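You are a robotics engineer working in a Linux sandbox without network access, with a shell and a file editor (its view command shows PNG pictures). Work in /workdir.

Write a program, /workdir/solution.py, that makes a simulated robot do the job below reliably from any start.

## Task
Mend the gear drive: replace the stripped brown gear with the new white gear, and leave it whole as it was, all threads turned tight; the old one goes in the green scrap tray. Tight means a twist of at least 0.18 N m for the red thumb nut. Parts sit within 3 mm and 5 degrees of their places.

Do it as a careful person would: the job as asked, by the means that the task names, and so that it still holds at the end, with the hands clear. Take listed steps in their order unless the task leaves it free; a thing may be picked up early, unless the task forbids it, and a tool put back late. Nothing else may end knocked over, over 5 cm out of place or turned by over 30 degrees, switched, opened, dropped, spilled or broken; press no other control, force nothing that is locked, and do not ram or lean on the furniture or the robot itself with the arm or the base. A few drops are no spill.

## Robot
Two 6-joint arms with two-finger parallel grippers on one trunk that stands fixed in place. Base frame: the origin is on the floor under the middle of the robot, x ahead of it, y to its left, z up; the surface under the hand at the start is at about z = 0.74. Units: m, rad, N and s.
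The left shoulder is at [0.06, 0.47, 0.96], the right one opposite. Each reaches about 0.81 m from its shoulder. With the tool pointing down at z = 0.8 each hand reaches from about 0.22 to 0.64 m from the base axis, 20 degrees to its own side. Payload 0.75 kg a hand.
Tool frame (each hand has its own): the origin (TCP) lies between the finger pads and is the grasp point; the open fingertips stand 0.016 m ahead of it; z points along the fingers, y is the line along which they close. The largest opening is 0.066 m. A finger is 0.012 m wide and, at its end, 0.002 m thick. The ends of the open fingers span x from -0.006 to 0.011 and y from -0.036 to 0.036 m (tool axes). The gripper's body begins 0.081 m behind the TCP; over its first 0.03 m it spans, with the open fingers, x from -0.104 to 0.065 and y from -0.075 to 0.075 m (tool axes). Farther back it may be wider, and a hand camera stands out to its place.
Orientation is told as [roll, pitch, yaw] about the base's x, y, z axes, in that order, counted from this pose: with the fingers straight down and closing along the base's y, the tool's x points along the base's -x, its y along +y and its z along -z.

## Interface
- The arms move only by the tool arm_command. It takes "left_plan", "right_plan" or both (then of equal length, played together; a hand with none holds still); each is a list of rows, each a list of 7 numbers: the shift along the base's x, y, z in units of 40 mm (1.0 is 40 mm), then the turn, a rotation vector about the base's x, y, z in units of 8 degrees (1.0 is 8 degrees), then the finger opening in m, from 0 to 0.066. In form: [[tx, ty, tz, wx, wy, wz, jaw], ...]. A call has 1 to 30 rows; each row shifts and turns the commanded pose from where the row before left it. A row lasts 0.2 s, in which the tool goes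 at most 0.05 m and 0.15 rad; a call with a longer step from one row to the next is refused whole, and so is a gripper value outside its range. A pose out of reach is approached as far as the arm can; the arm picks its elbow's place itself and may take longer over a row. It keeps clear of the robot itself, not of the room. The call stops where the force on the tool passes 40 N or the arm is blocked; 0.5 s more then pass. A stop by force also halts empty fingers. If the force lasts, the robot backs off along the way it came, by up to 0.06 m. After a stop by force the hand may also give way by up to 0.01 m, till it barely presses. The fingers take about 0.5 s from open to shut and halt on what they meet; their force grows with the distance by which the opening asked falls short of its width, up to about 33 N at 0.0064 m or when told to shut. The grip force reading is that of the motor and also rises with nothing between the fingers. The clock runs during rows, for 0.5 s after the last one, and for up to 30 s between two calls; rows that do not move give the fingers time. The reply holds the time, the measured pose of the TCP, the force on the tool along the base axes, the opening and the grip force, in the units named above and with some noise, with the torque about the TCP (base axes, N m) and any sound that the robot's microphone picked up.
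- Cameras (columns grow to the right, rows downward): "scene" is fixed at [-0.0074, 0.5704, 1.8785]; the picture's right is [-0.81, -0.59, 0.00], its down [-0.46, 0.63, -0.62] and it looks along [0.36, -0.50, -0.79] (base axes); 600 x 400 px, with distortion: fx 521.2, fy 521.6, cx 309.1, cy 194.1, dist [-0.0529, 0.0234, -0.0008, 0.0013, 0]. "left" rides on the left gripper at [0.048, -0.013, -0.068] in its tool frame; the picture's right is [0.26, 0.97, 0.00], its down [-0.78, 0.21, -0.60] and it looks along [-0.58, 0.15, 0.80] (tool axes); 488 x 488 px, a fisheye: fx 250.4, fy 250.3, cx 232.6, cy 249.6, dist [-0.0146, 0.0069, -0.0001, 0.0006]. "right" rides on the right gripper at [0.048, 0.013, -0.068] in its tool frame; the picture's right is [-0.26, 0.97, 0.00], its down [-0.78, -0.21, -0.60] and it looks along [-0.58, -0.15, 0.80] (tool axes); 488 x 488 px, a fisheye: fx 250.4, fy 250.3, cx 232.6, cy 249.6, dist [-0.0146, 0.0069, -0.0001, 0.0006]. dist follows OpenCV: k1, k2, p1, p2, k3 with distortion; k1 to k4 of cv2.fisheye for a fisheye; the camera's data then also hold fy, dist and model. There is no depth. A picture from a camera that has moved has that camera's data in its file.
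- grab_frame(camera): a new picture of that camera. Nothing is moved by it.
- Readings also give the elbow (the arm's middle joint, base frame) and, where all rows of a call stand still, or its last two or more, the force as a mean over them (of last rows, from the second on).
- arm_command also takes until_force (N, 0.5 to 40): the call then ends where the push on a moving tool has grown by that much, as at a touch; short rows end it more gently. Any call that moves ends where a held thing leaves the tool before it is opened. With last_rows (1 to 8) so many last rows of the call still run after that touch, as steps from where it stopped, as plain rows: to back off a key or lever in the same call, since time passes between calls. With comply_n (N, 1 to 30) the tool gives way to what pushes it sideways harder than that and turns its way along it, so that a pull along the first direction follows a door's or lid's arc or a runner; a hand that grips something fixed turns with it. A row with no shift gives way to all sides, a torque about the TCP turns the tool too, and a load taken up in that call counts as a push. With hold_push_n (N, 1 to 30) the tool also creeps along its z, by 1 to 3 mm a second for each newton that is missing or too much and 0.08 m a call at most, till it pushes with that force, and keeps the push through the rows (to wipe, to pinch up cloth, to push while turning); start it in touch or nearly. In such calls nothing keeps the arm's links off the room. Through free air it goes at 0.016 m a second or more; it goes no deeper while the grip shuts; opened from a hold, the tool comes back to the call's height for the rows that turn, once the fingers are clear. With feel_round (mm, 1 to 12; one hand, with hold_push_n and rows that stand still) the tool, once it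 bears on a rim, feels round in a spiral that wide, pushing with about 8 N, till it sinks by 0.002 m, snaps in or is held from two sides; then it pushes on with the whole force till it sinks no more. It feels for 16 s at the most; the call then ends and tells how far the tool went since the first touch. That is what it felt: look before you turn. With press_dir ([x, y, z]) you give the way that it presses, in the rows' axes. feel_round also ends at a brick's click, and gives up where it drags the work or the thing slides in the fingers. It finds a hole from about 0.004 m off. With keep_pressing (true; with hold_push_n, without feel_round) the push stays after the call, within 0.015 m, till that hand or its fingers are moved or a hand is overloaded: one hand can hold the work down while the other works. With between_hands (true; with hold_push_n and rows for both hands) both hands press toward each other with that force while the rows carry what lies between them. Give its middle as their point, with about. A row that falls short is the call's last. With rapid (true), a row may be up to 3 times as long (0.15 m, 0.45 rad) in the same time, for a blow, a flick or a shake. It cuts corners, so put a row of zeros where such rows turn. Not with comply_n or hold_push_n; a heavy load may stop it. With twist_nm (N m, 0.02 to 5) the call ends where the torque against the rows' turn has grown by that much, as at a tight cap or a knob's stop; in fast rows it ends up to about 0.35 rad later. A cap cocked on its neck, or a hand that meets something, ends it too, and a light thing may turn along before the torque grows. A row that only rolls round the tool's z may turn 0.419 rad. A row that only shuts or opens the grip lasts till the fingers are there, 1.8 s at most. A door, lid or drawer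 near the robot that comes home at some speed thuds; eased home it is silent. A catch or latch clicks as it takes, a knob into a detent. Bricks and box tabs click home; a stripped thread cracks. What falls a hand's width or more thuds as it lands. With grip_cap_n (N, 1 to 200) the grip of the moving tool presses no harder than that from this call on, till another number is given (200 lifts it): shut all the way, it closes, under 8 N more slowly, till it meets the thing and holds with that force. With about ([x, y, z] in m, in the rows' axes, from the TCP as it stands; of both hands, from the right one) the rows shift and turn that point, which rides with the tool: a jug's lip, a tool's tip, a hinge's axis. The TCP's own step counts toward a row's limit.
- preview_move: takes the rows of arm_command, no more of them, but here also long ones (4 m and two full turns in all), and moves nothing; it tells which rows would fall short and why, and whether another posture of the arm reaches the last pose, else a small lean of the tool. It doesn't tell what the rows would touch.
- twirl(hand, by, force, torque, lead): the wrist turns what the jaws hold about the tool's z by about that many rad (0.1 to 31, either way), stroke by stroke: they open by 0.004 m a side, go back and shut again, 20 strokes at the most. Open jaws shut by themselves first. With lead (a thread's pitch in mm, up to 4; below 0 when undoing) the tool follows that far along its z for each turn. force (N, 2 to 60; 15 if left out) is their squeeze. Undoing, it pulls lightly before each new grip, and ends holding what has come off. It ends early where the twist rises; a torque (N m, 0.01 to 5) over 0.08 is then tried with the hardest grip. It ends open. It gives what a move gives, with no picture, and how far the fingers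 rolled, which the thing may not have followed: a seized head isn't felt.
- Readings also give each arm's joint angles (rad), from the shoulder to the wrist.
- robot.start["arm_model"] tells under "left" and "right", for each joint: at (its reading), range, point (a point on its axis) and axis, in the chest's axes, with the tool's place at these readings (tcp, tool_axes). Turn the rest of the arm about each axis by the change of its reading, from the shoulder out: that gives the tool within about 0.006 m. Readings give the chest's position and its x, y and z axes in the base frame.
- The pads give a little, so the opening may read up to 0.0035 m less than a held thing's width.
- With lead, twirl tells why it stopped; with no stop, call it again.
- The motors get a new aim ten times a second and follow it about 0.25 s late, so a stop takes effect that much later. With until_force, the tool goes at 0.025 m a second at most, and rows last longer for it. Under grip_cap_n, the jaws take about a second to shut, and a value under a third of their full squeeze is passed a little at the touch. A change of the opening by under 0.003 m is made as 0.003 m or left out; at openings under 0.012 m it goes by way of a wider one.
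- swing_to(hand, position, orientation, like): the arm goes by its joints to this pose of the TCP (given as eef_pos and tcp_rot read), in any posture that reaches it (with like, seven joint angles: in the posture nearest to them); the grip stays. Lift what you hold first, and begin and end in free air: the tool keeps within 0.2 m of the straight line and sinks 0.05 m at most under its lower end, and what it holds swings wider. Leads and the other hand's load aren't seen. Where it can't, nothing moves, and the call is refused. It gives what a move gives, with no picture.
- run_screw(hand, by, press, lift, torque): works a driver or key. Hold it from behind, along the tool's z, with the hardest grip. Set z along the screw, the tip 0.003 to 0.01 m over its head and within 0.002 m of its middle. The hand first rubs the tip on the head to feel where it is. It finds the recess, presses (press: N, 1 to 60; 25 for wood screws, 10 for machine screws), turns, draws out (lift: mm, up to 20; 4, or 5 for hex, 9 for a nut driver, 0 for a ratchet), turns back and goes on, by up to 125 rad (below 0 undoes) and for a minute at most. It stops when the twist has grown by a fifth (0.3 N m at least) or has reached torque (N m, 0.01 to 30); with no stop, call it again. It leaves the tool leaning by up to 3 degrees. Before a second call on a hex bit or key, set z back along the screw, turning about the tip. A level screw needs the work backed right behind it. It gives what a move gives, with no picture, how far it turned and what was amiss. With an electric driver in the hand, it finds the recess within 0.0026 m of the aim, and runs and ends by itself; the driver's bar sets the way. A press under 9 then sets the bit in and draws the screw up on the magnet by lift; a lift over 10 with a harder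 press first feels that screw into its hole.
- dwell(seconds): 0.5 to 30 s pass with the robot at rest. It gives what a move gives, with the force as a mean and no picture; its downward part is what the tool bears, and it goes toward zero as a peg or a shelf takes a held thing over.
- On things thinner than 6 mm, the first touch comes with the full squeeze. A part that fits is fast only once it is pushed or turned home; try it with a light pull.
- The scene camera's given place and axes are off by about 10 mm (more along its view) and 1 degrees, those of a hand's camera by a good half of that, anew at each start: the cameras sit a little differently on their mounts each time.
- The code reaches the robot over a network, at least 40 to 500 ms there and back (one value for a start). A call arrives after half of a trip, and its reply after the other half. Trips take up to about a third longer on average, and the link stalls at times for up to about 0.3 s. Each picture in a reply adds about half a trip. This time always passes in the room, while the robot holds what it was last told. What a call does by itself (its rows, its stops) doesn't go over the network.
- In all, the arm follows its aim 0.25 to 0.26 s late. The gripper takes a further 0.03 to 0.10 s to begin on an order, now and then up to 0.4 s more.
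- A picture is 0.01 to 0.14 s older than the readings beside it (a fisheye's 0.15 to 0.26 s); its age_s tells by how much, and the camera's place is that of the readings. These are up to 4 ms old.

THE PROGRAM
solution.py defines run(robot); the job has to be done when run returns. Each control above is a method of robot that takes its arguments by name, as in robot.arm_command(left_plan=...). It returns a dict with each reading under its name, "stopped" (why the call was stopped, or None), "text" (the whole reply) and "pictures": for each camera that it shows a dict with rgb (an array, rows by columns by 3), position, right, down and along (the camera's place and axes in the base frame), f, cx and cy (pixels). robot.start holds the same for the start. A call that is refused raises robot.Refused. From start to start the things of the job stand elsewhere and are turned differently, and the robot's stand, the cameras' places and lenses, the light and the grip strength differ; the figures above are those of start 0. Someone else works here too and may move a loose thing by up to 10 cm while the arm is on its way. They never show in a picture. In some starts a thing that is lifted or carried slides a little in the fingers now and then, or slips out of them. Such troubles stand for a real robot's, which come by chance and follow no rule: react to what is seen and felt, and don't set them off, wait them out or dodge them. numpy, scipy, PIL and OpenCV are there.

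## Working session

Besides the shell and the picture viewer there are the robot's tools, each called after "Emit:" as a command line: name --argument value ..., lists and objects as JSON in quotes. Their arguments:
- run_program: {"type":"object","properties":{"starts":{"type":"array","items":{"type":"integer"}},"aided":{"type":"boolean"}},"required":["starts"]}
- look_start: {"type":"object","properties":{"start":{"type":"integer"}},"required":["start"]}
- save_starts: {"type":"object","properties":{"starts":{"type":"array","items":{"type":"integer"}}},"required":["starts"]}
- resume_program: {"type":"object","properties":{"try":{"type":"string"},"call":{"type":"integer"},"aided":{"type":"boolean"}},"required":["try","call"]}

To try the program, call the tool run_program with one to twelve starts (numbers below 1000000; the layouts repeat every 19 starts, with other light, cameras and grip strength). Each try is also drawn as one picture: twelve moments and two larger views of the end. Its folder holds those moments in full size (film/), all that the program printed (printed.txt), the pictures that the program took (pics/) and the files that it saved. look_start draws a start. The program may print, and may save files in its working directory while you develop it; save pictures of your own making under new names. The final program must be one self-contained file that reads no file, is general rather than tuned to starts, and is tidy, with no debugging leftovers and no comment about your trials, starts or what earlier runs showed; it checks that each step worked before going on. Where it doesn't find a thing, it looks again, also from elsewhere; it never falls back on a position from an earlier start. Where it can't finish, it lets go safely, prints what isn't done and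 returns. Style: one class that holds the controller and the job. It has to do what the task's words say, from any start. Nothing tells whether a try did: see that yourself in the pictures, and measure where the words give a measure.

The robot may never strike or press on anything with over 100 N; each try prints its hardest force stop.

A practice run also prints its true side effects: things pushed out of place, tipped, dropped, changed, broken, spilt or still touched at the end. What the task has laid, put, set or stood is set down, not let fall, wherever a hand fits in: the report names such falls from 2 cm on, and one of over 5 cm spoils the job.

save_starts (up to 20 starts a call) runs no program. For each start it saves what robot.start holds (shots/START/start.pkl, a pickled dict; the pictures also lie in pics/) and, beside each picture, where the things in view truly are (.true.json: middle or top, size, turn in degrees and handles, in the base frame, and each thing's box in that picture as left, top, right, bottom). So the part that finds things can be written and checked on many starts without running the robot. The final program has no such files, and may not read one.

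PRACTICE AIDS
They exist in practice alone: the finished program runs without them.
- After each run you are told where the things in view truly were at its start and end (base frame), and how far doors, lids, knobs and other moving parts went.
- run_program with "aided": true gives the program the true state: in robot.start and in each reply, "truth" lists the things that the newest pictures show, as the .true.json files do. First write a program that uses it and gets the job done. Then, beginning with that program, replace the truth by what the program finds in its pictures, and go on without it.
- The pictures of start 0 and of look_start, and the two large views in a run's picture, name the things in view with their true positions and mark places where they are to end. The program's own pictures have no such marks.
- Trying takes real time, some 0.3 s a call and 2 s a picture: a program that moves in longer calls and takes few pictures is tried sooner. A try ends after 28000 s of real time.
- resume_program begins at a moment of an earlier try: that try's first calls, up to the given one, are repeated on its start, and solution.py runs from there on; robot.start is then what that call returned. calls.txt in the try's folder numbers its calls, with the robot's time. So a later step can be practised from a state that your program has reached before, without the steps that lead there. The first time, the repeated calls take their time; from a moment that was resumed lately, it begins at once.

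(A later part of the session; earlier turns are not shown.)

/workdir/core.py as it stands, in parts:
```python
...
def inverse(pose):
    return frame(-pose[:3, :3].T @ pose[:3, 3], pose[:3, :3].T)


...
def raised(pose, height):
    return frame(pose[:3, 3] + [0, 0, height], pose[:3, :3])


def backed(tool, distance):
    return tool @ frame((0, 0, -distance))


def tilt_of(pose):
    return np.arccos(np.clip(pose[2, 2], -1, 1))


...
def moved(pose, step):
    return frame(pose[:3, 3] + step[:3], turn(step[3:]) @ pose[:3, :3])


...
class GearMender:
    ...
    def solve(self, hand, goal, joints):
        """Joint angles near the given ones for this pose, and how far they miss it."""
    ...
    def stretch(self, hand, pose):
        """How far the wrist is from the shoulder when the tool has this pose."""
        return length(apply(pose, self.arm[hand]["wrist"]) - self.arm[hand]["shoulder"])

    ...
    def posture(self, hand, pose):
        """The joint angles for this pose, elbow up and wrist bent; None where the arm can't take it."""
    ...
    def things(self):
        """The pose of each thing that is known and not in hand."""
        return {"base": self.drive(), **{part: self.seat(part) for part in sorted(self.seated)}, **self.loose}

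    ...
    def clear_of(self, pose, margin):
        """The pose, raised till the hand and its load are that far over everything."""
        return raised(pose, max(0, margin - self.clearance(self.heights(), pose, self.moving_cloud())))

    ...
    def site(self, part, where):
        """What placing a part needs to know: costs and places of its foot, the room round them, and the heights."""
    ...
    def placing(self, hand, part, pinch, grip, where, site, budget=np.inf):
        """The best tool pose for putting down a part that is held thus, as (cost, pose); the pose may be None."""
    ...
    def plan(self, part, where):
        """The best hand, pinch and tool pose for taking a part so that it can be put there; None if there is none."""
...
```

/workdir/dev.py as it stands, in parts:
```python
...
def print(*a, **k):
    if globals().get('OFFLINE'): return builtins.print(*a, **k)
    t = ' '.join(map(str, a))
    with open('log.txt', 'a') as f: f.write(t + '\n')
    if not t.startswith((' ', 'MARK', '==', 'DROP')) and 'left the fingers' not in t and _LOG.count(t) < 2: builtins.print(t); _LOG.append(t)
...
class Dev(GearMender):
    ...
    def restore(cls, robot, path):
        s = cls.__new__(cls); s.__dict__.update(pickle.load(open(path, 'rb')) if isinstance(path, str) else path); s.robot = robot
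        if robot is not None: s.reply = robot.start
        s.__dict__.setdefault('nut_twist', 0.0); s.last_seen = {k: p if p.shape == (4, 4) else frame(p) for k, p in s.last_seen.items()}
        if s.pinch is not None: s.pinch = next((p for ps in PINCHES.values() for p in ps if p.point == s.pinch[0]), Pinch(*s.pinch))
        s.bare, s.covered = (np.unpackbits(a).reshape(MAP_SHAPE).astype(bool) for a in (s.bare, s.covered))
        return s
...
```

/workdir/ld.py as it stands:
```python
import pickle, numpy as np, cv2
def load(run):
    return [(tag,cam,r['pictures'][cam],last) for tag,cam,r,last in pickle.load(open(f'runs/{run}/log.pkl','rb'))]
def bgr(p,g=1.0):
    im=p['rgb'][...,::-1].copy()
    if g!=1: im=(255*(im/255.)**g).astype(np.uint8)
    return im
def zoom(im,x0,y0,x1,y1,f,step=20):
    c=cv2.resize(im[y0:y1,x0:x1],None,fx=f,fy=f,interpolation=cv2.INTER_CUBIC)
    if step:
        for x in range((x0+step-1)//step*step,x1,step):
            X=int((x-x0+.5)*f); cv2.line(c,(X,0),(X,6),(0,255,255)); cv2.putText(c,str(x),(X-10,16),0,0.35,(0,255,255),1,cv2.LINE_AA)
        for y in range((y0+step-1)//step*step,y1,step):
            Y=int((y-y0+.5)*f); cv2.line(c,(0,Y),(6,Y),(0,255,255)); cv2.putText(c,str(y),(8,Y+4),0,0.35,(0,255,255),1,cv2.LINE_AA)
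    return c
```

Emit:
run_program --starts '[46,48,50,51,52,54,55,56,58,61]' --aided true

```text
start 46: the program ran to its end; ended at 617 s after 339 calls; force stops 0; side effects: none; picture: runs/022_start46/film.png
truly, at the start (base frame, m): new white gear middle [0.333, 0.119, 0.756], turned -82.0 degrees; black output gear middle [0.424, -0.009, 0.787], turned -90.0 degrees; blue bridge middle [0.424, 0.01, 0.791], turned -90.0 degrees; red thumb nut middle [0.424, -0.009, 0.821], turned -90.0 degrees; stripped brown gear middle [0.424, 0.029, 0.786], turned -90.0 degrees; scrap tray top [0.536, 0.122, 0.744], turned -90.0 degrees; red magnet coil middle [0.469, -0.145, 0.766], turned 90.0 degrees; base servo middle [0.469, -0.25, 0.763], turned -90.0 degrees; shoulder servo middle [0.569, -0.2, 0.766], turned -90.0 degrees; brass thumb nut middle [0.449, -0.355, 0.748], turned 90.0 degrees; grey turntable middle [0.569, -0.285, 0.75], turned -90.0 degrees; green scrap tray middle [0.536, 0.122, 0.752], turned -90.0 degrees; brass thumb nut middle [0.449, -0.42, 0.748], turned 90.0 degrees; dark grey sock middle [0.502, 0.306, 0.744], its own corners (two of the hem, then the upper outer ends) [[0.363, 0.35, 0.745], [0.491, 0.24, 0.745], [0.654, 0.305, 0.746], [0.63, 0.356, 0.747]], the middle of its top edge [0.474, 0.312, 0.741], 100% lying open
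truly, at the end (base frame, m): new white gear middle [0.424, 0.029, 0.786], turned -83.0 degrees; black output gear middle [0.424, -0.009, 0.787], turned 30.0 degrees; blue bridge middle [0.424, 0.01, 0.791], turned -90.0 degrees; red thumb nut middle [0.424, -0.009, 0.821], turned -93.0 degrees; stripped brown gear middle [0.527, 0.127, 0.76], turned -75.0 degrees; scrap tray top [0.536, 0.122, 0.744], turned -90.0 degrees; brass thumb nut middle [0.449, -0.42, 0.748], turned 90.0 degrees; brass thumb nut middle [0.449, -0.355, 0.748], turned 90.0 degrees; dark grey sock middle [0.502, 0.416, 0.744], its own corners (two of the hem, then the upper outer ends) [[0.363, 0.46, 0.745], [0.491, 0.35, 0.745], [0.654, 0.415, 0.746], [0.63, 0.466, 0.747]], the middle of its top edge [0.474, 0.422, 0.741], 100% lying open; base servo middle [0.469, -0.25, 0.763], turned -90.0 degrees; yellow link middle [0.449, -0.566, 0.758], turned -90.0 degrees; dark grey sock middle [0.502, 0.306, 0.744], its own corners (two of the hem, then the upper outer ends) [[0.363, 0.35, 0.745], [0.491, 0.24, 0.745], [0.654, 0.305, 0.746], [0.63, 0.356, 0.747]], the middle of its top edge [0.474, 0.312, 0.741], 100% lying open; purple screen cloth middle [0.461, 0.626, 0.74], its own corners [[0.338, 0.752, 0.741], [0.334, 0.513, 0.742], [0.575, 0.506, 0.741], [0.579, 0.745, 0.741]], 100% lying open; red magnet coil middle [0.469, -0.145, 0.766], turned 90.0 degrees; grey turntable middle [0.569, -0.285, 0.75], turned -90.0 degrees; shoulder servo middle [0.569, -0.2, 0.766], turned -90.0 degrees
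Mishap: the black gear did not go all the way down.
Mishap: the black gear can't be put on the seat as it is held.
The drive is mended and the old gear is in the tray. The nut bore about 0.26 N m.

start 48: the program ran to its end; ended at 594 s after 311 calls; force stops 0; side effects: none; picture: runs/022_start48/film.png
truly, at the start (base frame, m): new white gear middle [0.337, 0.142, 0.756], turned -120.0 degrees; black output gear middle [0.424, -0.009, 0.787], turned -90.0 degrees; blue bridge middle [0.424, 0.01, 0.791], turned -90.0 degrees; red thumb nut middle [0.424, -0.009, 0.821], turned -90.0 degrees; stripped brown gear middle [0.424, 0.029, 0.786], turned -90.0 degrees; scrap tray top [0.554, 0.112, 0.744], turned -105.0 degrees; red magnet coil middle [0.469, -0.145, 0.766], turned 90.0 degrees; base servo middle [0.469, -0.25, 0.763], turned -90.0 degrees; shoulder servo middle [0.569, -0.2, 0.766], turned -90.0 degrees; brass thumb nut middle [0.449, -0.355, 0.748], turned 90.0 degrees; dark grey sock middle [0.502, 0.305, 0.744], its own corners (two of the hem, then the upper outer ends) [[0.363, 0.35, 0.745], [0.491, 0.24, 0.745], [0.654, 0.304, 0.746], [0.63, 0.356, 0.747]], the middle of its top edge [0.474, 0.312, 0.741], 100% lying open; grey turntable middle [0.569, -0.285, 0.75], turned -90.0 degrees; green scrap tray middle [0.554, 0.112, 0.752], turned -105.0 degrees; dark grey sock middle [0.502, 0.415, 0.744], its own corners (two of the hem, then the upper outer ends) [[0.363, 0.46, 0.745], [0.491, 0.35, 0.745], [0.654, 0.414, 0.746], [0.63, 0.466, 0.747]], the middle of its top edge [0.474, 0.422, 0.741], 100% lying open; brass thumb nut middle [0.449, -0.42, 0.748], turned 90.0 degrees
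truly, at the end (base frame, m): new white gear middle [0.424, 0.029, 0.786], turned -110.0 degrees; black output gear middle [0.424, -0.009, 0.787], turned -89.0 degrees; blue bridge middle [0.424, 0.01, 0.791], turned -90.0 degrees; red thumb nut middle [0.424, -0.009, 0.821], turned 18.0 degrees; stripped brown gear middle [0.548, 0.121, 0.76], turned -75.0 degrees; scrap tray top [0.554, 0.112, 0.744], turned -105.0 degrees; brass thumb nut middle [0.449, -0.42, 0.748], turned 90.0 degrees; brass thumb nut middle [0.449, -0.355, 0.748], turned 90.0 degrees; base servo middle [0.469, -0.25, 0.763], turned -90.0 degrees; dark grey sock middle [0.502, 0.415, 0.744], its own corners (two of the hem, then the upper outer ends) [[0.363, 0.46, 0.745], [0.491, 0.35, 0.745], [0.654, 0.414, 0.746], [0.63, 0.466, 0.747]], the middle of its top edge [0.474, 0.422, 0.741], 100% lying open; yellow link middle [0.449, -0.566, 0.758], turned -90.0 degrees; dark grey sock middle [0.502, 0.305, 0.744], its own corners (two of the hem, then the upper outer ends) [[0.363, 0.35, 0.745], [0.491, 0.24, 0.745], [0.654, 0.304, 0.746], [0.63, 0.356, 0.747]], the middle of its top edge [0.474, 0.312, 0.741], 100% lying open; red magnet coil middle [0.469, -0.145, 0.766], turned 90.0 degrees; grey turntable middle [0.569, -0.285, 0.75], turned -90.0 degrees; shoulder servo middle [0.569, -0.2, 0.766], turned -90.0 degrees
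The drive is mended and the old gear is in the tray. The nut bore about 0.29 N m.

start 50: the program ran to its end; ended at 541 s after 284 calls; force stops 0; side effects: none; picture: runs/022_start50/film.png
truly, at the start (base frame, m): new white gear middle [0.338, 0.193, 0.756], turned -167.0 degrees; black output gear middle [0.424, 0.041, 0.787], turned -90.0 degrees; blue bridge middle [0.424, 0.06, 0.791], turned -90.0 degrees; red thumb nut middle [0.424, 0.041, 0.821], turned -90.0 degrees; stripped brown gear middle [0.424, 0.079, 0.786], turned -90.0 degrees; scrap tray top [0.576, 0.142, 0.744], turned -94.0 degrees; red magnet coil middle [0.469, -0.095, 0.766], turned 90.0 degrees; base servo middle [0.469, -0.2, 0.763], turned -90.0 degrees; dark grey sock middle [0.502, 0.356, 0.744], its own corners (two of the hem, then the upper outer ends) [[0.363, 0.4, 0.745], [0.491, 0.29, 0.745], [0.654, 0.355, 0.746], [0.63, 0.406, 0.747]], the middle of its top edge [0.474, 0.362, 0.741], 100% lying open; shoulder servo middle [0.569, -0.15, 0.766], turned -90.0 degrees; dark grey sock middle [0.502, 0.466, 0.744], its own corners (two of the hem, then the upper outer ends) [[0.363, 0.51, 0.745], [0.491, 0.4, 0.745], [0.654, 0.465, 0.746], [0.63, 0.516, 0.747]], the middle of its top edge [0.474, 0.472, 0.741], 100% lying open; brass thumb nut middle [0.449, -0.305, 0.748], turned 90.0 degrees; green scrap tray middle [0.576, 0.142, 0.752], turned -94.0 degrees; grey turntable middle [0.569, -0.235, 0.75], turned -90.0 degrees; brass thumb nut middle [0.449, -0.37, 0.748], turned 90.0 degrees
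truly, at the end (base frame, m): new white gear middle [0.424, 0.079, 0.786], turned -171.0 degrees; black output gear middle [0.424, 0.041, 0.787], turned 27.0 degrees; blue bridge middle [0.424, 0.06, 0.791], turned -90.0 degrees; red thumb nut middle [0.424, 0.041, 0.821], turned -64.0 degrees; stripped brown gear middle [0.567, 0.143, 0.76], turned -76.0 degrees; scrap tray top [0.576, 0.142, 0.744], turned -94.0 degrees; brass thumb nut middle [0.449, -0.37, 0.748], turned 90.0 degrees; brass thumb nut middle [0.449, -0.305, 0.748], turned 90.0 degrees; yellow link middle [0.449, -0.516, 0.758], turned -90.0 degrees; dark grey sock middle [0.502, 0.356, 0.744], its own corners (two of the hem, then the upper outer ends) [[0.363, 0.4, 0.745], [0.491, 0.29, 0.745], [0.654, 0.355, 0.746], [0.63, 0.406, 0.747]], the middle of its top edge [0.474, 0.362, 0.741], 100% lying open; dark grey sock middle [0.502, 0.466, 0.744], its own corners (two of the hem, then the upper outer ends) [[0.363, 0.51, 0.745], [0.491, 0.4, 0.745], [0.654, 0.465, 0.746], [0.63, 0.516, 0.747]], the middle of its top edge [0.474, 0.472, 0.741], 100% lying open; base servo middle [0.469, -0.2, 0.763], turned -90.0 degrees; grey turntable middle [0.569, -0.235, 0.75], turned -90.0 degrees; purple screen cloth middle [0.461, 0.676, 0.74], its own corners [[0.338, 0.802, 0.741], [0.334, 0.563, 0.742], [0.575, 0.556, 0.741], [0.579, 0.795, 0.741]], 100% lying open; red magnet coil middle [0.469, -0.095, 0.766], turned 90.0 degrees; steel magnet core middle [0.469, -0.745, 0.787], turned 90.0 degrees
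The drive is mended and the old gear is in the tray. The nut bore about 0.29 N m.

start 51: the program ran to its end; ended at 565 s after 302 calls; force stops 0; side effects: none; picture: runs/022_start51/film.png
truly, at the start (base frame, m): new white gear middle [0.326, 0.122, 0.756], turned 101.0 degrees; black output gear middle [0.424, -0.009, 0.787], turned -90.0 degrees; blue bridge middle [0.424, 0.01, 0.791], turned -90.0 degrees; red thumb nut middle [0.424, -0.009, 0.821], turned -90.0 degrees; stripped brown gear middle [0.424, 0.029, 0.786], turned -90.0 degrees; scrap tray top [0.561, 0.121, 0.744], turned -74.0 degrees; red magnet coil middle [0.469, -0.145, 0.766], turned 90.0 degrees; base servo middle [0.469, -0.25, 0.763], turned -90.0 degrees; shoulder servo middle [0.569, -0.2, 0.766], turned -90.0 degrees; brass thumb nut middle [0.449, -0.355, 0.748], turned 90.0 degrees; grey turntable middle [0.569, -0.285, 0.75], turned -90.0 degrees; green scrap tray middle [0.561, 0.121, 0.752], turned -74.0 degrees; brass thumb nut middle [0.449, -0.42, 0.748], turned 90.0 degrees; dark grey sock middle [0.502, 0.305, 0.744], its own corners (two of the hem, then the upper outer ends) [[0.363, 0.35, 0.745], [0.491, 0.24, 0.745], [0.654, 0.304, 0.746], [0.63, 0.356, 0.747]], the middle of its top edge [0.474, 0.312, 0.741], 100% lying open
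truly, at the end (base frame, m): new white gear middle [0.424, 0.029, 0.786], turned 108.0 degrees; black output gear middle [0.424, -0.009, 0.787], turned -90.0 degrees; blue bridge middle [0.424, 0.01, 0.791], turned -90.0 degrees; red thumb nut middle [0.424, -0.009, 0.821], turned -141.0 degrees; stripped brown gear middle [0.559, 0.128, 0.76], turned -75.0 degrees; scrap tray top [0.561, 0.121, 0.744], turned -74.0 degrees; brass thumb nut middle [0.449, -0.42, 0.748], turned 90.0 degrees; brass thumb nut middle [0.449, -0.355, 0.748], turned 90.0 degrees; base servo middle [0.469, -0.25, 0.763], turned -90.0 degrees; yellow link middle [0.449, -0.566, 0.758], turned -90.0 degrees; dark grey sock middle [0.502, 0.305, 0.744], its own corners (two of the hem, then the upper outer ends) [[0.363, 0.35, 0.745], [0.491, 0.24, 0.745], [0.654, 0.304, 0.746], [0.63, 0.356, 0.747]], the middle of its top edge [0.474, 0.312, 0.741], 100% lying open; red magnet coil middle [0.469, -0.145, 0.766], turned 90.0 degrees; grey turntable middle [0.569, -0.285, 0.75], turned -90.0 degrees; shoulder servo middle [0.569, -0.2, 0.766], turned -90.0 degrees; green scrap tray middle [0.561, 0.121, 0.752], turned -74.0 degrees
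The drive is mended and the old gear is in the tray. The nut bore about 0.33 N m.

start 52: the program ran to its end; ended at 589 s after 302 calls; force stops 0; side effects: none; picture: runs/022_start52/film.png
truly, at the start (base frame, m): new white gear middle [0.374, 0.044, 0.756], turned 47.0 degrees; black output gear middle [0.424, -0.109, 0.787], turned -90.0 degrees; blue bridge middle [0.424, -0.09, 0.791], turned -90.0 degrees; red thumb nut middle [0.424, -0.109, 0.821], turned -90.0 degrees; stripped brown gear middle [0.424, -0.071, 0.786], turned -90.0 degrees; scrap tray top [0.559, 0.029, 0.744], turned -70.0 degrees; red magnet coil middle [0.469, -0.245, 0.766], turned 90.0 degrees; dark grey sock middle [0.502, 0.205, 0.744], its own corners (two of the hem, then the upper outer ends) [[0.363, 0.25, 0.745], [0.491, 0.14, 0.745], [0.654, 0.204, 0.746], [0.63, 0.256, 0.747]], the middle of its top edge [0.474, 0.212, 0.741], 100% lying open; base servo middle [0.469, -0.35, 0.763], turned -90.0 degrees; green scrap tray middle [0.559, 0.029, 0.752], turned -70.0 degrees; shoulder servo middle [0.569, -0.3, 0.766], turned -90.0 degrees; dark grey sock middle [0.502, 0.315, 0.744], its own corners (two of the hem, then the upper outer ends) [[0.363, 0.36, 0.745], [0.491, 0.25, 0.745], [0.654, 0.314, 0.746], [0.63, 0.366, 0.747]], the middle of its top edge [0.474, 0.322, 0.741], 100% lying open; brass thumb nut middle [0.449, -0.455, 0.748], turned 90.0 degrees; grey turntable middle [0.569, -0.385, 0.75], turned -90.0 degrees
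truly, at the end (base frame, m): new white gear middle [0.424, -0.072, 0.786], turned 62.0 degrees; black output gear middle [0.424, -0.109, 0.787], turned -90.0 degrees; blue bridge middle [0.424, -0.09, 0.791], turned -90.0 degrees; red thumb nut middle [0.424, -0.109, 0.821], turned -123.0 degrees; stripped brown gear middle [0.549, 0.028, 0.76], turned -75.0 degrees; scrap tray top [0.559, 0.029, 0.744], turned -70.0 degrees; base servo middle [0.469, -0.35, 0.763], turned -90.0 degrees; brass thumb nut middle [0.449, -0.455, 0.748], turned 90.0 degrees; brass thumb nut middle [0.449, -0.52, 0.748], turned 90.0 degrees; red magnet coil middle [0.469, -0.245, 0.766], turned 90.0 degrees; purple screen cloth middle [0.461, 0.526, 0.74], its own corners [[0.338, 0.652, 0.741], [0.334, 0.413, 0.742], [0.575, 0.406, 0.741], [0.58, 0.644, 0.741]], 100% lying open; dark grey sock middle [0.502, 0.315, 0.744], its own corners (two of the hem, then the upper outer ends) [[0.363, 0.36, 0.745], [0.491, 0.25, 0.745], [0.654, 0.314, 0.746], [0.63, 0.366, 0.747]], the middle of its top edge [0.474, 0.322, 0.741], 100% lying open; grey turntable middle [0.569, -0.385, 0.75], turned -90.0 degrees; shoulder servo middle [0.569, -0.3, 0.766], turned -90.0 degrees; dark grey sock middle [0.502, 0.205, 0.744], its own corners (two of the hem, then the upper outer ends) [[0.363, 0.25, 0.745], [0.491, 0.14, 0.745], [0.654, 0.204, 0.746], [0.63, 0.256, 0.747]], the middle of its top edge [0.474, 0.212, 0.741], 100% lying open; yellow link middle [0.449, -0.666, 0.758], turned -90.0 degrees
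The drive is mended and the old gear is in the tray. The nut bore about 0.33 N m.

start 54: the program ran to its end; ended at 569 s after 296 calls; force stops 0; side effects: none; picture: runs/022_start54/film.png
truly, at the start (base frame, m): new white gear middle [0.336, 0.077, 0.756], turned -71.0 degrees; black output gear middle [0.424, -0.009, 0.787], turned -90.0 degrees; blue bridge middle [0.424, 0.01, 0.791], turned -90.0 degrees; red thumb nut middle [0.424, -0.009, 0.821], turned -90.0 degrees; stripped brown gear middle [0.424, 0.029, 0.786], turned -90.0 degrees; scrap tray top [0.519, 0.137, 0.744], turned -82.0 degrees; red magnet coil middle [0.469, -0.145, 0.766], turned 90.0 degrees; base servo middle [0.469, -0.25, 0.763], turned -90.0 degrees; green scrap tray middle [0.519, 0.137, 0.752], turned -82.0 degrees; shoulder servo middle [0.569, -0.2, 0.766], turned -90.0 degrees; dark grey sock middle [0.502, 0.305, 0.744], its own corners (two of the hem, then the upper outer ends) [[0.363, 0.35, 0.745], [0.491, 0.24, 0.745], [0.654, 0.304, 0.746], [0.63, 0.356, 0.747]], the middle of its top edge [0.474, 0.312, 0.741], 100% lying open; brass thumb nut middle [0.449, -0.355, 0.748], turned 90.0 degrees; grey turntable middle [0.569, -0.285, 0.75], turned -90.0 degrees; gear drive leaflet middle [0.723, -0.007, 0.873], turned -86.0 degrees; dark grey sock middle [0.502, 0.415, 0.744], its own corners (two of the hem, then the upper outer ends) [[0.363, 0.46, 0.745], [0.491, 0.35, 0.745], [0.654, 0.414, 0.746], [0.63, 0.466, 0.747]], the middle of its top edge [0.474, 0.422, 0.741], 100% lying open; brass thumb nut middle [0.449, -0.42, 0.748], turned 90.0 degrees
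truly, at the end (base frame, m): new white gear middle [0.424, 0.029, 0.786], turned -55.0 degrees; black output gear middle [0.424, -0.009, 0.787], turned -90.0 degrees; blue bridge middle [0.424, 0.01, 0.791], turned -90.0 degrees; red thumb nut middle [0.424, -0.009, 0.821], turned -143.0 degrees; stripped brown gear middle [0.521, 0.135, 0.76], turned -75.0 degrees; scrap tray top [0.519, 0.137, 0.744], turned -82.0 degrees; brass thumb nut middle [0.449, -0.42, 0.748], turned 90.0 degrees; brass thumb nut middle [0.449, -0.355, 0.748], turned 90.0 degrees; dark grey sock middle [0.502, 0.415, 0.744], its own corners (two of the hem, then the upper outer ends) [[0.363, 0.46, 0.745], [0.491, 0.35, 0.745], [0.654, 0.414, 0.746], [0.63, 0.466, 0.747]], the middle of its top edge [0.474, 0.422, 0.741], 100% lying open; base servo middle [0.469, -0.25, 0.763], turned -90.0 degrees; yellow link middle [0.449, -0.566, 0.758], turned -90.0 degrees; dark grey sock middle [0.502, 0.305, 0.744], its own corners (two of the hem, then the upper outer ends) [[0.363, 0.35, 0.745], [0.491, 0.24, 0.745], [0.654, 0.304, 0.746], [0.63, 0.356, 0.747]], the middle of its top edge [0.474, 0.312, 0.741], 100% lying open; purple screen cloth middle [0.461, 0.626, 0.74], its own corners [[0.338, 0.752, 0.741], [0.334, 0.513, 0.742], [0.575, 0.506, 0.741], [0.58, 0.744, 0.741]], 100% lying open; red magnet coil middle [0.469, -0.145, 0.766], turned 90.0 degrees; grey turntable middle [0.569, -0.285, 0.75], turned -90.0 degrees; shoulder servo middle [0.569, -0.2, 0.766], turned -90.0 degrees
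The drive is mended and the old gear is in the tray. The nut bore about 0.29 N m.

start 55: the program ran to its end; ended at 329 s after 163 calls; force stops 0; side effects: none; picture: runs/022_start55/film.png
truly, at the start (base frame, m): new white gear middle [0.365, 0.104, 0.756], turned -153.0 degrees; black output gear middle [0.424, -0.059, 0.787], turned -90.0 degrees; blue bridge middle [0.424, -0.04, 0.791], turned -90.0 degrees; red thumb nut middle [0.424, -0.059, 0.821], turned -90.0 degrees; stripped brown gear middle [0.424, -0.021, 0.786], turned -90.0 degrees; scrap tray top [0.605, 0.029, 0.744], turned -71.0 degrees; red magnet coil middle [0.469, -0.195, 0.766], turned 90.0 degrees; base servo middle [0.469, -0.3, 0.763], turned -90.0 degrees; dark grey sock middle [0.502, 0.255, 0.744], its own corners (two of the hem, then the upper outer ends) [[0.363, 0.3, 0.745], [0.491, 0.19, 0.745], [0.654, 0.254, 0.746], [0.63, 0.306, 0.747]], the middle of its top edge [0.474, 0.262, 0.741], 100% lying open
truly, at the end (base frame, m): new white gear middle [0.365, 0.104, 0.756], turned -153.0 degrees; black output gear middle [0.329, -0.135, 0.757], turned -90.0 degrees; blue bridge middle [0.31, 0.005, 0.761], turned 60.0 degrees; red thumb nut middle [0.338, -0.058, 0.748], turned -89.0 degrees; stripped brown gear middle [0.424, -0.021, 0.786], turned -90.0 degrees; scrap tray top [0.605, 0.029, 0.744], turned -71.0 degrees; brass thumb nut middle [0.449, -0.405, 0.748], turned 90.0 degrees; brass thumb nut middle [0.449, -0.47, 0.748], turned 90.0 degrees; base servo middle [0.469, -0.3, 0.763], turned -90.0 degrees; dark grey sock middle [0.502, 0.255, 0.744], its own corners (two of the hem, then the upper outer ends) [[0.363,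 0.3, 0.745], [0.491, 0.19, 0.745], [0.654, 0.254, 0.746], [0.63, 0.306, 0.747]], the middle of its top edge [0.474, 0.262, 0.741], 100% lying open; red magnet coil middle [0.469, -0.195, 0.766], turned 90.0 degrees; yellow link middle [0.449, -0.616, 0.758], turned -90.0 degrees; grey turntable middle [0.569, -0.335, 0.75], turned -90.0 degrees; shoulder servo middle [0.569, -0.25, 0.766], turned -90.0 degrees
Mishap: a place is out of the left arm's reach.
Mishap: a place is out of the left arm's reach.
Giving up: the brown gear would not go where it belongs.
Not done: the brown gear is not known to be in the scrap tray.
Not done: the white gear is not known to be fitted in its place.
Not done: the black gear is not known to be fitted in its place.
Not done: the blue bridge is not known to be fitted in its place.
Not done: the red thumb nut is not known to be fitted in its place.

start 56: the program ran to its end; ended at 604 s after 284 calls; force stops 0; side effects: none; picture: runs/022_start56/film.png
truly, at the start (base frame, m): new white gear middle [0.299, 0.132, 0.756], turned 145.0 degrees; black output gear middle [0.424, 0.041, 0.787], turned -90.0 degrees; blue bridge middle [0.424, 0.06, 0.791], turned -90.0 degrees; red thumb nut middle [0.424, 0.041, 0.821], turned -90.0 degrees; stripped brown gear middle [0.424, 0.079, 0.786], turned -90.0 degrees; scrap tray top [0.601, 0.132, 0.744], turned -97.0 degrees; red magnet coil middle [0.469, -0.095, 0.766], turned 90.0 degrees; base servo middle [0.469, -0.2, 0.763], turned -90.0 degrees; dark grey sock middle [0.502, 0.355, 0.744], its own corners (two of the hem, then the upper outer ends) [[0.363, 0.4, 0.745], [0.491, 0.29, 0.745], [0.654, 0.354, 0.746], [0.63, 0.406, 0.747]], the middle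 of its top edge [0.474, 0.362, 0.741], 100% lying open; shoulder servo middle [0.569, -0.15, 0.766], turned -90.0 degrees; brass thumb nut middle [0.449, -0.305, 0.748], turned 90.0 degrees; dark grey sock middle [0.502, 0.465, 0.744], its own corners (two of the hem, then the upper outer ends) [[0.363, 0.51, 0.745], [0.491, 0.4, 0.745], [0.654, 0.464, 0.746], [0.63, 0.516, 0.747]], the middle of its top edge [0.474, 0.472, 0.741], 100% lying open; green scrap tray middle [0.601, 0.132, 0.752], turned -97.0 degrees
truly, at the end (base frame, m): new white gear middle [0.424, 0.079, 0.786], turned 151.0 degrees; black output gear middle [0.424, 0.041, 0.787], turned 138.0 degrees; blue bridge middle [0.424, 0.06, 0.791], turned -90.0 degrees; red thumb nut middle [0.424, 0.041, 0.821], turned -118.0 degrees; stripped brown gear middle [0.603, 0.132, 0.76], turned -72.0 degrees; scrap tray top [0.601, 0.132, 0.744], turned -97.0 degrees; brass thumb nut middle [0.449, -0.37, 0.748], turned 90.0 degrees; brass thumb nut middle [0.449, -0.305, 0.748], turned 90.0 degrees; yellow link middle [0.449, -0.516, 0.758], turned -90.0 degrees; dark grey sock middle [0.502, 0.355, 0.744], its own corners (two of the hem, then the upper outer ends) [[0.363, 0.4, 0.745], [0.491, 0.29, 0.745], [0.654, 0.354, 0.746], [0.63, 0.406, 0.747]], the middle of its top edge [0.474, 0.362, 0.741], 100% lying open; dark grey sock middle [0.502, 0.465, 0.744], its own corners (two of the hem, then the upper outer ends) [[0.363, 0.51, 0.745], [0.491, 0.4, 0.745], [0.654, 0.464, 0.746], [0.63, 0.516, 0.747]], the middle of its top edge [0.474, 0.472, 0.741], 100% lying open; base servo middle [0.469, -0.2, 0.763], turned -90.0 degrees; grey turntable middle [0.569, -0.235, 0.75], turned -90.0 degrees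; red magnet coil middle [0.469, -0.095, 0.766], turned 90.0 degrees; shoulder servo middle [0.569, -0.15, 0.766], turned -90.0 degrees; drilled wood block middle [0.469, -0.745, 0.765], turned -90.0 degrees
The drive is mended and the old gear is in the tray. The nut bore about 0.29 N m.

start 58: the program ran to its end; ended at 604 s after 335 calls; force stops 0; side effects: none; picture: runs/022_start58/film.png
truly, at the start (base frame, m): new white gear middle [0.347, 0.169, 0.756], turned -142.0 degrees; black output gear middle [0.424, -0.009, 0.787], turned -90.0 degrees; blue bridge middle [0.424, 0.01, 0.791], turned -90.0 degrees; red thumb nut middle [0.424, -0.009, 0.821], turned -90.0 degrees; stripped brown gear middle [0.424, 0.029, 0.786], turned -90.0 degrees; scrap tray top [0.556, 0.12, 0.744], turned -115.0 degrees; red magnet coil middle [0.469, -0.145, 0.766], turned 90.0 degrees; green scrap tray middle [0.556, 0.12, 0.752], turned -115.0 degrees; dark grey sock middle [0.502, 0.305, 0.744], its own corners (two of the hem, then the upper outer ends) [[0.363, 0.35, 0.745], [0.491, 0.24, 0.745], [0.654, 0.304, 0.746], [0.63, 0.356, 0.747]], the middle of its top edge [0.474, 0.312, 0.741], 100% lying open; base servo middle [0.469, -0.25, 0.763], turned -90.0 degrees; shoulder servo middle [0.569, -0.2, 0.766], turned -90.0 degrees; dark grey sock middle [0.502, 0.415, 0.744], its own corners (two of the hem, then the upper outer ends) [[0.363, 0.46, 0.745], [0.491, 0.35, 0.745], [0.654, 0.414, 0.746], [0.63, 0.466, 0.747]], the middle of its top edge [0.474, 0.422, 0.741], 100% lying open; brass thumb nut middle [0.449, -0.355, 0.748], turned 90.0 degrees; grey turntable middle [0.569, -0.285, 0.75], turned -90.0 degrees; gear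 drive leaflet middle [0.738, 0.0, 0.873], turned -90.0 degrees; brass thumb nut middle [0.449, -0.42, 0.748], turned 90.0 degrees
truly, at the end (base frame, m): new white gear middle [0.424, 0.029, 0.786], turned -139.0 degrees; black output gear middle [0.424, -0.009, 0.787], turned -90.0 degrees; blue bridge middle [0.424, 0.01, 0.791], turned -90.0 degrees; red thumb nut middle [0.424, -0.009, 0.821], turned -141.0 degrees; stripped brown gear middle [0.548, 0.122, 0.76], turned -75.0 degrees; scrap tray top [0.556, 0.12, 0.744], turned -115.0 degrees; brass thumb nut middle [0.449, -0.42, 0.748], turned 90.0 degrees; brass thumb nut middle [0.449, -0.355, 0.748], turned 90.0 degrees; base servo middle [0.469, -0.25, 0.763], turned -90.0 degrees; dark grey sock middle [0.502, 0.415, 0.744], its own corners (two of the hem, then the upper outer ends) [[0.363, 0.46, 0.745], [0.491, 0.35, 0.745], [0.654, 0.414, 0.746], [0.63, 0.466, 0.747]], the middle of its top edge [0.474, 0.422, 0.741], 100% lying open; yellow link middle [0.449, -0.566, 0.758], turned -90.0 degrees; dark grey sock middle [0.502, 0.305, 0.744], its own corners (two of the hem, then the upper outer ends) [[0.363, 0.35, 0.745], [0.491, 0.24, 0.745], [0.654, 0.304, 0.746], [0.63, 0.356, 0.747]], the middle of its top edge [0.474, 0.312, 0.741], 100% lying open; purple screen cloth middle [0.461, 0.626, 0.74], its own corners [[0.338, 0.752, 0.741], [0.334, 0.513, 0.742], [0.575, 0.506, 0.741], [0.58, 0.744, 0.741]], 100% lying open; red magnet coil middle [0.469, -0.145, 0.766], turned 90.0 degrees; grey turntable middle [0.569, -0.285, 0.75], turned -90.0 degrees; shoulder servo middle [0.569, -0.2, 0.766], turned -90.0 degrees
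Mishap: the black gear did not go all the way down.
The drive is mended and the old gear is in the tray. The nut bore about 0.32 N m.

start 61: the program ran to its end; ended at 519 s after 294 calls; force stops 0; side effects: none; picture: runs/022_start61/film.png
truly, at the start (base frame, m): new white gear middle [0.293, -0.082, 0.756], turned -46.0 degrees; black output gear middle [0.424, -0.109, 0.787], turned -90.0 degrees; blue bridge middle [0.424, -0.09, 0.791], turned -90.0 degrees; red thumb nut middle [0.424, -0.109, 0.821], turned -90.0 degrees; stripped brown gear middle [0.424, -0.071, 0.786], turned -90.0 degrees; scrap tray top [0.603, -0.027, 0.744], turned -112.0 degrees; dark grey sock middle [0.502, 0.206, 0.744], its own corners (two of the hem, then the upper outer ends) [[0.363, 0.25, 0.745], [0.491, 0.14, 0.745], [0.654, 0.205, 0.746], [0.63, 0.256, 0.747]], the middle of its top edge [0.474, 0.212, 0.741], 100% lying open; red magnet coil middle [0.469, -0.245, 0.766], turned 90.0 degrees; base servo middle [0.469, -0.35, 0.763], turned -90.0 degrees; dark grey sock middle [0.502, 0.316, 0.744], its own corners (two of the hem, then the upper outer ends) [[0.363, 0.36, 0.745], [0.491, 0.25, 0.745], [0.654, 0.315, 0.746], [0.63, 0.366, 0.747]], the middle of its top edge [0.474, 0.322, 0.741], 100% lying open; green scrap tray middle [0.603, -0.027, 0.752], turned -112.0 degrees; shoulder servo middle [0.569, -0.3, 0.766], turned -90.0 degrees; brass thumb nut middle [0.449, -0.455, 0.748], turned 90.0 degrees; grey turntable middle [0.569, -0.385, 0.75], turned -90.0 degrees
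truly, at the end (base frame, m): new white gear middle [0.424, -0.071, 0.786], turned -43.0 degrees; black output gear middle [0.424, -0.108, 0.787], turned -90.0 degrees; blue bridge middle [0.424, -0.09, 0.791], turned -90.0 degrees; red thumb nut middle [0.424, -0.109, 0.821], turned -123.0 degrees; stripped brown gear middle [0.592, -0.028, 0.76], turned -122.0 degrees; scrap tray top [0.603, -0.027, 0.744], turned -112.0 degrees; base servo middle [0.469, -0.35, 0.763], turned -90.0 degrees; brass thumb nut middle [0.449, -0.455, 0.748], turned 90.0 degrees; brass thumb nut middle [0.449, -0.52, 0.748], turned 90.0 degrees; red magnet coil middle [0.469, -0.245, 0.766], turned 90.0 degrees; purple screen cloth middle [0.461, 0.526, 0.74], its own corners [[0.338, 0.652, 0.741], [0.334, 0.413, 0.742], [0.575, 0.406, 0.741], [0.579, 0.645, 0.741]], 100% lying open; dark grey sock middle [0.502, 0.316, 0.744], its own corners (two of the hem, then the upper outer ends) [[0.363, 0.36, 0.745], [0.491, 0.25, 0.745], [0.654, 0.315, 0.746], [0.63, 0.366, 0.747]], the middle of its top edge [0.474, 0.322, 0.741], 100% lying open; shoulder servo middle [0.569, -0.3, 0.766], turned -90.0 degrees; grey turntable middle [0.569, -0.385, 0.75], turned -90.0 degrees; dark grey sock middle [0.502, 0.206, 0.744], its own corners (two of the hem, then the upper outer ends) [[0.363, 0.25, 0.745], [0.491, 0.14, 0.745], [0.654, 0.205, 0.746], [0.63, 0.256, 0.747]], the middle of its top edge [0.474, 0.212, 0.741], 100% lying open; yellow link middle [0.449, -0.666, 0.758], turned -90.0 degrees
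The drive is mended and the old gear is in the tray. The nut bore about 0.29 N m.
```

```bash
cd /workdir && sed -n '/== brown tray/,$p' runs/022_start55/log.txt | grep -v "^    fit" | cut -c1-170 | uniq | head -14; for s in 46 58; do echo "### $s"; sed -n '/== black seat/,/== bridge seat/p' runs/022_start$s/log.txt | grep -v "^    fit" | cut -c1-170 | head -48; done
```

```text
== brown tray
MARK brown_tray t 251.5
  plan brown->tray 1.8s ('left', (0, 0, 0.02), 'z', array([ 0.29, -0.5 , -0.81]), 'y', array([0.86, 0.5 , 0.  ]), 0.488)
Mishap: a place is out of the left arm's reach.
  plan brown->tray 1.4s ('left', (0, 0, 0.02), 'z', array([ 0.29, -0.5 , -0.81]), 'y', array([0.86, 0.5 , 0.  ]), 0.488)
Mishap: a place is out of the left arm's reach.
  plan brown->tray 1.4s ('left', (0, 0, 0.02), 'z', array([ 0.29, -0.5 , -0.81]), 'y', array([0.86, 0.5 , 0.  ]), 0.488)
Mishap: a place is out of the left arm's reach.
  plan brown->tray 1.4s ('left', (0, 0, 0.02), 'z', array([ 0.29, -0.5 , -0.81]), 'y', array([0.86, 0.5 , 0.  ]), 0.488)
Mishap: a place is out of the left arm's reach.
  plan brown->tray 1.5s ('left', (0, 0, 0.02), 'z', array([ 0.29, -0.5 , -0.81]), 'y', array([0.86, 0.5 , 0.  ]), 0.488)
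Mishap: a place is out of the left arm's reach.
  plan brown->tray 1.5s ('left', (0, 0, 0.02), 'z', array([ 0.29, -0.5 , -0.81]), 'y', array([0.86, 0.5 , 0.  ]), 0.488)
Mishap: a place is out of the left arm's reach.
### 46
== black seat
MARK black_seat t 303.5
  plan black->seat 0.2s ('right', (0, 0, 0.031), 'z', array([ 0.14,  0.14, -0.98]), 'y', array([-0.71,  0.7 ,  0.  ]), 0.442)
   = black mid [ 0.4047 -0.1359  0.7564] tilt 0 iou 0.89 share 0.57  T [0.403, -0.137, 0.757] -90.0 0
   = black mid [ 0.4046 -0.1359  0.7565] tilt 0 iou 0.88 share 0.51  T [0.403, -0.137, 0.757] -90.0 0
     settle [-0.3  0.7  0.2  0.2 -0.1  0.2] -> [-0.3  0.7  0.2] 0.0s
   shut t 319.7 right [ -20.3 -145.9   11.7]  F [-4.3, -5.9, 2.4] Mz -0.01 g 0.0195 32.9 
  aim seat [ 0.4265 -0.0078  0.7685] tilt 0 z [ 0.14  0.14 -0.98] grip [3.2 0.  9.8] pitch 11.3
   grip merits [1.39 1.25 1.14 1.07 0.87 1.07 0.62] slid 6.2 swung 8.3
  aim seat [ 0.4265 -0.0078  0.7685] tilt 0 z [ 0.24  0.24 -0.94] grip [ 3.6  0.1 16. ] pitch 19.7
     settle [ 0.   0.3 -0.3 -0.   0.2  0.2] -> [ 0.   0.3 -0.3] 0.0s
   STOP t 331.1 stopped in row 10 (right hand): the force on the tool changed by as much as was asked; the commanded pose now 
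   STOP t 334.5 stopped in row 12 (right hand): the force on the tool changed by as much as was asked; the commanded pose now 
Mishap: the black gear did not go all the way down.
  aim seat [ 0.4265 -0.0078  0.7685] tilt 0 z [ 0.24  0.24 -0.94] grip [ 3.6  0.1 16. ] pitch 19.7
   grip merits [1.23 1.21 1.11 1.5  1.11 1.5  1.01 1.5  0.76] slid 2.6 swung 37.9
Mishap: the black gear can't be put on the seat as it is held.
  aim table [ 0.3647 -0.1206  0.7399] tilt 8 z [-0.74  0.2  -0.64] grip [ 5.4  0.2 17.8] pitch 57.5
   grip merits [1.24 0.96 0.95 0.95 0.94 0.95 0.91] slid 0.7 swung 0.8
  aim table [ 0.3647 -0.1206  0.7399] tilt 8 z [-0.74  0.2  -0.64] grip [ 5.4  0.2 17.8] pitch 57.5
     settle [-0.8 -0.1 -0.  -0.1  0.1  0.2] -> [-0.8 -0.1 -0. ] 0.0s
   open t 351.8 right [ -55.4 -133.4   14.9]  F [-7.3, -6.1, 3.4] Mz 0.04 g 0.0354 0.1 
   = black mid [ 0.3678 -0.1201  0.7564] tilt 0 iou 0.85 share 0.57  T [0.367, -0.122, 0.757] 30.0 0
  plan black->seat 0.4s ('right', (0, 0, 0.031), 'z', array([ 0.14,  0.14, -0.98]), 'y', array([-0.7 ,  0.71,  0.  ]), 0.428)
   = black mid [ 0.3686 -0.1206  0.7564] tilt 0 iou 0.88 share 0.62  T [0.367, -0.122, 0.757] 30.0 0
   = black mid [ 0.3689 -0.1211  0.7565] tilt 0 iou 0.88 share 0.52  T [0.367, -0.122, 0.757] 30.0 0
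     settle [-0.8  0.3 -0.9 -0.2  0.1 -0.1] -> [-0.8  0.3 -0.9] 0.0s
   shut t 366.6 right [ -55.8 -131.4   12.8]  F [-4.8, -5.7, 2.4] Mz 0.1 g 0.0195 33.0 
  aim seat [ 0.4265 -0.0078  0.7685] tilt 0 z [ 0.14  0.14 -0.98] grip [ 4.1 -0.  10.8] pitch 11.7
   grip merits [1.57 1.25 1.31 1.14 0.84 1.1  0.72] slid 0.4 swung 1.4
  aim seat [ 0.4265 -0.0078  0.7685] tilt 0 z [ 0.14  0.14 -0.98] grip [ 4.1 -0.  10.8] pitch 11.7
     settle [ 0.1 -2.2 -1.7 -0.4  0.3 -0.1] -> [ 0.6 -0.  -1.3] 2.4s
   open t 384.0 right [  2.4 -16.8  42. ]  F [-0.9, -2.4, 2.4] Mz 0.06 g 0.0354 0.0 
   = black mid [ 0.4263 -0.0079  0.7859] tilt 0 iou 0.93 share 0.52  T [0.424, -0.009, 0.787] 30.0 0
== bridge seat
### 58
== black seat
MARK black_seat t 338.9
  plan black->seat 0.5s ('right', (0, 0, 0.031), 'z', array([ 0.1 ,  0.17, -0.98]), 'y', array([-0.87,  0.5 ,  0.  ]), 0.428)
   = black mid [ 0.328  -0.0884  0.7567] tilt 0 iou 0.90 share 0.59  T [0.332, -0.089, 0.757] -75.0 0
   = black mid [ 0.3279 -0.0887  0.7569] tilt 0 iou 0.89 share 0.53  T [0.332, -0.089, 0.757] -75.0 0
     settle [-0.6 -1.1  0.2 -0.3 -0.2  0.4] -> [-0.6 -1.1  0.2] 0.0s
   shut t 355.7 right [-90.3 -95.9  11.6]  F [-4.9, -7.7, 2.8] Mz 0.08 g 0.0192 33.0 
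  aim seat [ 0.4204 -0.0095  0.769 ] tilt 0 z [ 0.14  0.15 -0.98] grip [4.7 0.  9.6] pitch 11.7
   grip merits [1.5  1.23 1.27 1.09 0.73 1.   0.72] slid 0.5 swung 1.2
  aim seat [ 0.4204 -0.0095  0.769 ] tilt 0 z [ 0.14  0.15 -0.98] grip [4.7 0.  9.6] pitch 11.7
     settle [-0.6 -0.1  0.2  0.1  0.1 -0.2] -> [-0.6 -0.1  0.2] 0.0s
   STOP t 365.2 stopped in row 4 (right hand): the force on the tool changed by as much as was asked; the commanded pose now l
   STOP t 367.7 stopped in row 8 (right hand): the force on the tool changed by as much as was asked; the commanded pose now l
Mishap: the black gear did not go all the way down.
  aim seat [ 0.4204 -0.0095  0.769 ] tilt 0 z [ 0.14  0.15 -0.98] grip [4.7 0.  9.6] pitch 11.7
   grip merits [1.37 1.44 1.44 1.16 1.33 0.83 1.08 0.74] slid 1.8 swung 16.2
  aim seat [ 0.4204 -0.0095  0.769 ] tilt 0 z [ 0.33  0.33 -0.88] grip [ 4.  -0.   7.8] pitch 27.9
   grip merits [1.51 1.09 1.22 1.01 1.14 0.94 0.81] slid 0.1 swung 0.4
  aim seat [ 0.4204 -0.0095  0.769 ] tilt 0 z [ 0.33  0.33 -0.88] grip [ 4.  -0.   7.8] pitch 27.9
     settle [-0.3  0.2 -2.6 -0.   0.1 -0.1] -> [-0.4  0.4 -0. ] 2.4s
   open t 386.3 right [  0.6 -17.6  39.7]  F [1.9, 2.7, 5.0] Mz -0.02 g 0.0353 0.2 
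   = black mid [ 0.4206 -0.01    0.7866] tilt 0 iou 0.82 share 0.54  T [0.424, -0.009, 0.787] -90.0 0
== bridge seat
```

```bash
cd /workdir && export OMP_NUM_THREADS=1 && cat > t39.py <<'E'
from off import *
import sys
m=Dev.restore(None,f'runs/{sys.argv[1]}/mark_brown_tray.pkl'); m.sightings=[]
def J(h,p):
    q=m.posture(h,p)
    if q is not None: return q.round(2)
    q=m.solve(h,p,q0)[0]; return ('bad',q.round(2))
tr=m.loose['tray'].copy()
for d in ((0,0),(0.05,0),(0.1,0),(0.07,-0.07),(0.03,-0.04)):
    m.loose['tray']=moved(tr,np.r_[d,0,0,0,0]); print('tray',m.loose['tray'][:3,3].round(3))
    pl=m.plan('brown','tray')
    if not pl: continue
    h,pinch,tool=pl; q0=m.posture(h,tool); m.hand=h
    print(' pick',J(h,tool),'appr',J(h,m.clear_of(backed(tool,0.045),0.012)))
    grip=inverse(tool)@m.things()['brown']
    c,t=m.placing(h,'brown',pinch,grip,'tray',m.site('brown','tray')); q0=m.posture(h,t)
    print(' put',J(h,t),'tilt %.0f'%np.degrees(tilt_of(t@grip)),'up',J(h,raised(t,0.05)),J(h,raised(t,0.08)),m.stretch(h,raised(t,0.05)).__round__(3))
print(m.arm['left']['range'])
E
python t39.py 022_start55 | cut -c1-190
```

```text
tray [0.6   0.033 0.738]
  plan brown->tray 1.9s ('left', (0, 0, 0.02), 'z', array([ 0.29, -0.5 , -0.81]), 'y', array([0.86, 0.5 , 0.  ]), 0.488)Traceback (most recent call last):
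  File "/workdir/t39.py", line 14, in <module>
    print(' pick',J(h,tool),'appr',J(h,m.clear_of(backed(tool,0.045),0.012)))
                  ~^^^^^^^^
  File "/workdir/t39.py", line 7, in J
    q=m.solve(h,p,q0)[0]; return ('bad',q.round(2))
      ~~~~~~~^^^^^^^^
  File "<string>", line 336, in solve
  File "<string>", line 325, in forward
TypeError: unsupported operand type(s) for -: 'NoneType' and 'float'
```

```bash
cd /workdir && export OMP_NUM_THREADS=1 && sed -i 's/h,pinch,tool=pl; q0=m.posture(h,tool);/h,pinch,tool=pl; q0=m.posture(h,raised(tool,0.048)); print(" lifted",q0);/; s/; q0=m.posture(h,t)$//' t39.py && python t39.py 022_start55 2>&1 | cut -c1-190
```

```text
tray [0.6   0.033 0.738]
  plan brown->tray 1.9s ('left', (0, 0, 0.02), 'z', array([ 0.29, -0.5 , -0.81]), 'y', array([0.86, 0.5 , 0.  ]), 0.488)
 lifted [ 0.9082  0.6542  1.4514  0.19    0.4279 -0.2846]
 pick ('bad', array([ 0.91,  0.75,  1.47,  0.25,  0.33, -0.35])) appr ('bad', array([ 0.9 ,  0.6 ,  1.6 ,  0.25,  0.34, -0.35]))
 put [ 0.67  1.06  0.93  0.13  0.55 -0.21] tilt 0 up [ 0.67  0.97  0.93  0.12  0.63 -0.19] [ 0.67  0.93  0.91  0.11  0.7  -0.18] 0.566
tray [0.65  0.033 0.738]
  plan brown->tray 2.4s ('left', (0, 0, 0.028), 'z', array([ 0.17, -0.3 , -0.94]), 'y', array([0.86, 0.5 , 0.  ]), 0.539)
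 lifted [ 0.9209  0.7724  1.1064  0.0528  0.9167 -0.1485]
 pick [ 0.92  0.84  1.14  0.06  0.81 -0.16] appr [ 0.92  0.72  1.22  0.06  0.85 -0.16]
 put [ 0.67  1.12  0.81 -0.22  0.48  0.31] tilt 23 up [ 0.67  1.03  0.81 -0.19  0.56  0.27] [ 0.67  0.99  0.79 -0.18  0.62  0.25] 0.577
tray [0.7   0.033 0.738]
  plan brown->tray 2.8s None
tray [ 0.67  -0.037  0.738]
  plan brown->tray 3.4s ('right', (0, 0, 0.028), 'z', array([ 0.1 ,  0.17, -0.98]), 'y', array([-0.87,  0.5 ,  0.  ]), 0.542)
 lifted [ 0.8881  0.7729  1.0771  0.036   1.0952 -0.1765]
 pick [ 0.89  0.84  1.12  0.04  0.99 -0.18] appr [ 0.89  0.74  1.15  0.04  1.06 -0.18]
 put ('bad', array([ 0.64,  1.13,  0.81, -0.17,  0.47, -2.91])) tilt 54 up [ 0.64  1.04  0.81 -0.15  0.55 -2.93] [ 0.64  1.    0.79 -0.13  0.61 -2.95] 0.577
tray [ 0.63  -0.007  0.738]
  plan brown->tray 3.0s ('right', (0, 0, 0.028), 'z', array([ 0.09,  0.33, -0.94]), 'y', array([-0.97,  0.26,  0.  ]), 0.517)
 lifted [ 0.8454  0.6919  1.2564  0.1997  0.8888 -0.57  ]
 pick [ 0.85  0.77  1.29  0.22  0.78 -0.6 ] appr [ 0.83  0.65  1.35  0.21  0.84 -0.6 ]
 put [ 0.65  1.12  0.81  0.2   0.47 -0.28] tilt 23 up [ 0.65  1.03  0.82  0.17  0.56 -0.25] [ 0.65  0.99  0.8   0.16  0.62 -0.23] 0.577
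[[-3.0543  3.0543]
 [-1.8151  1.2217]
 [ 0.0349  3.1067]
 [-3.0543  3.0543]
 [-1.8326  2.1991]
 [-3.0543  3.0543]]
```

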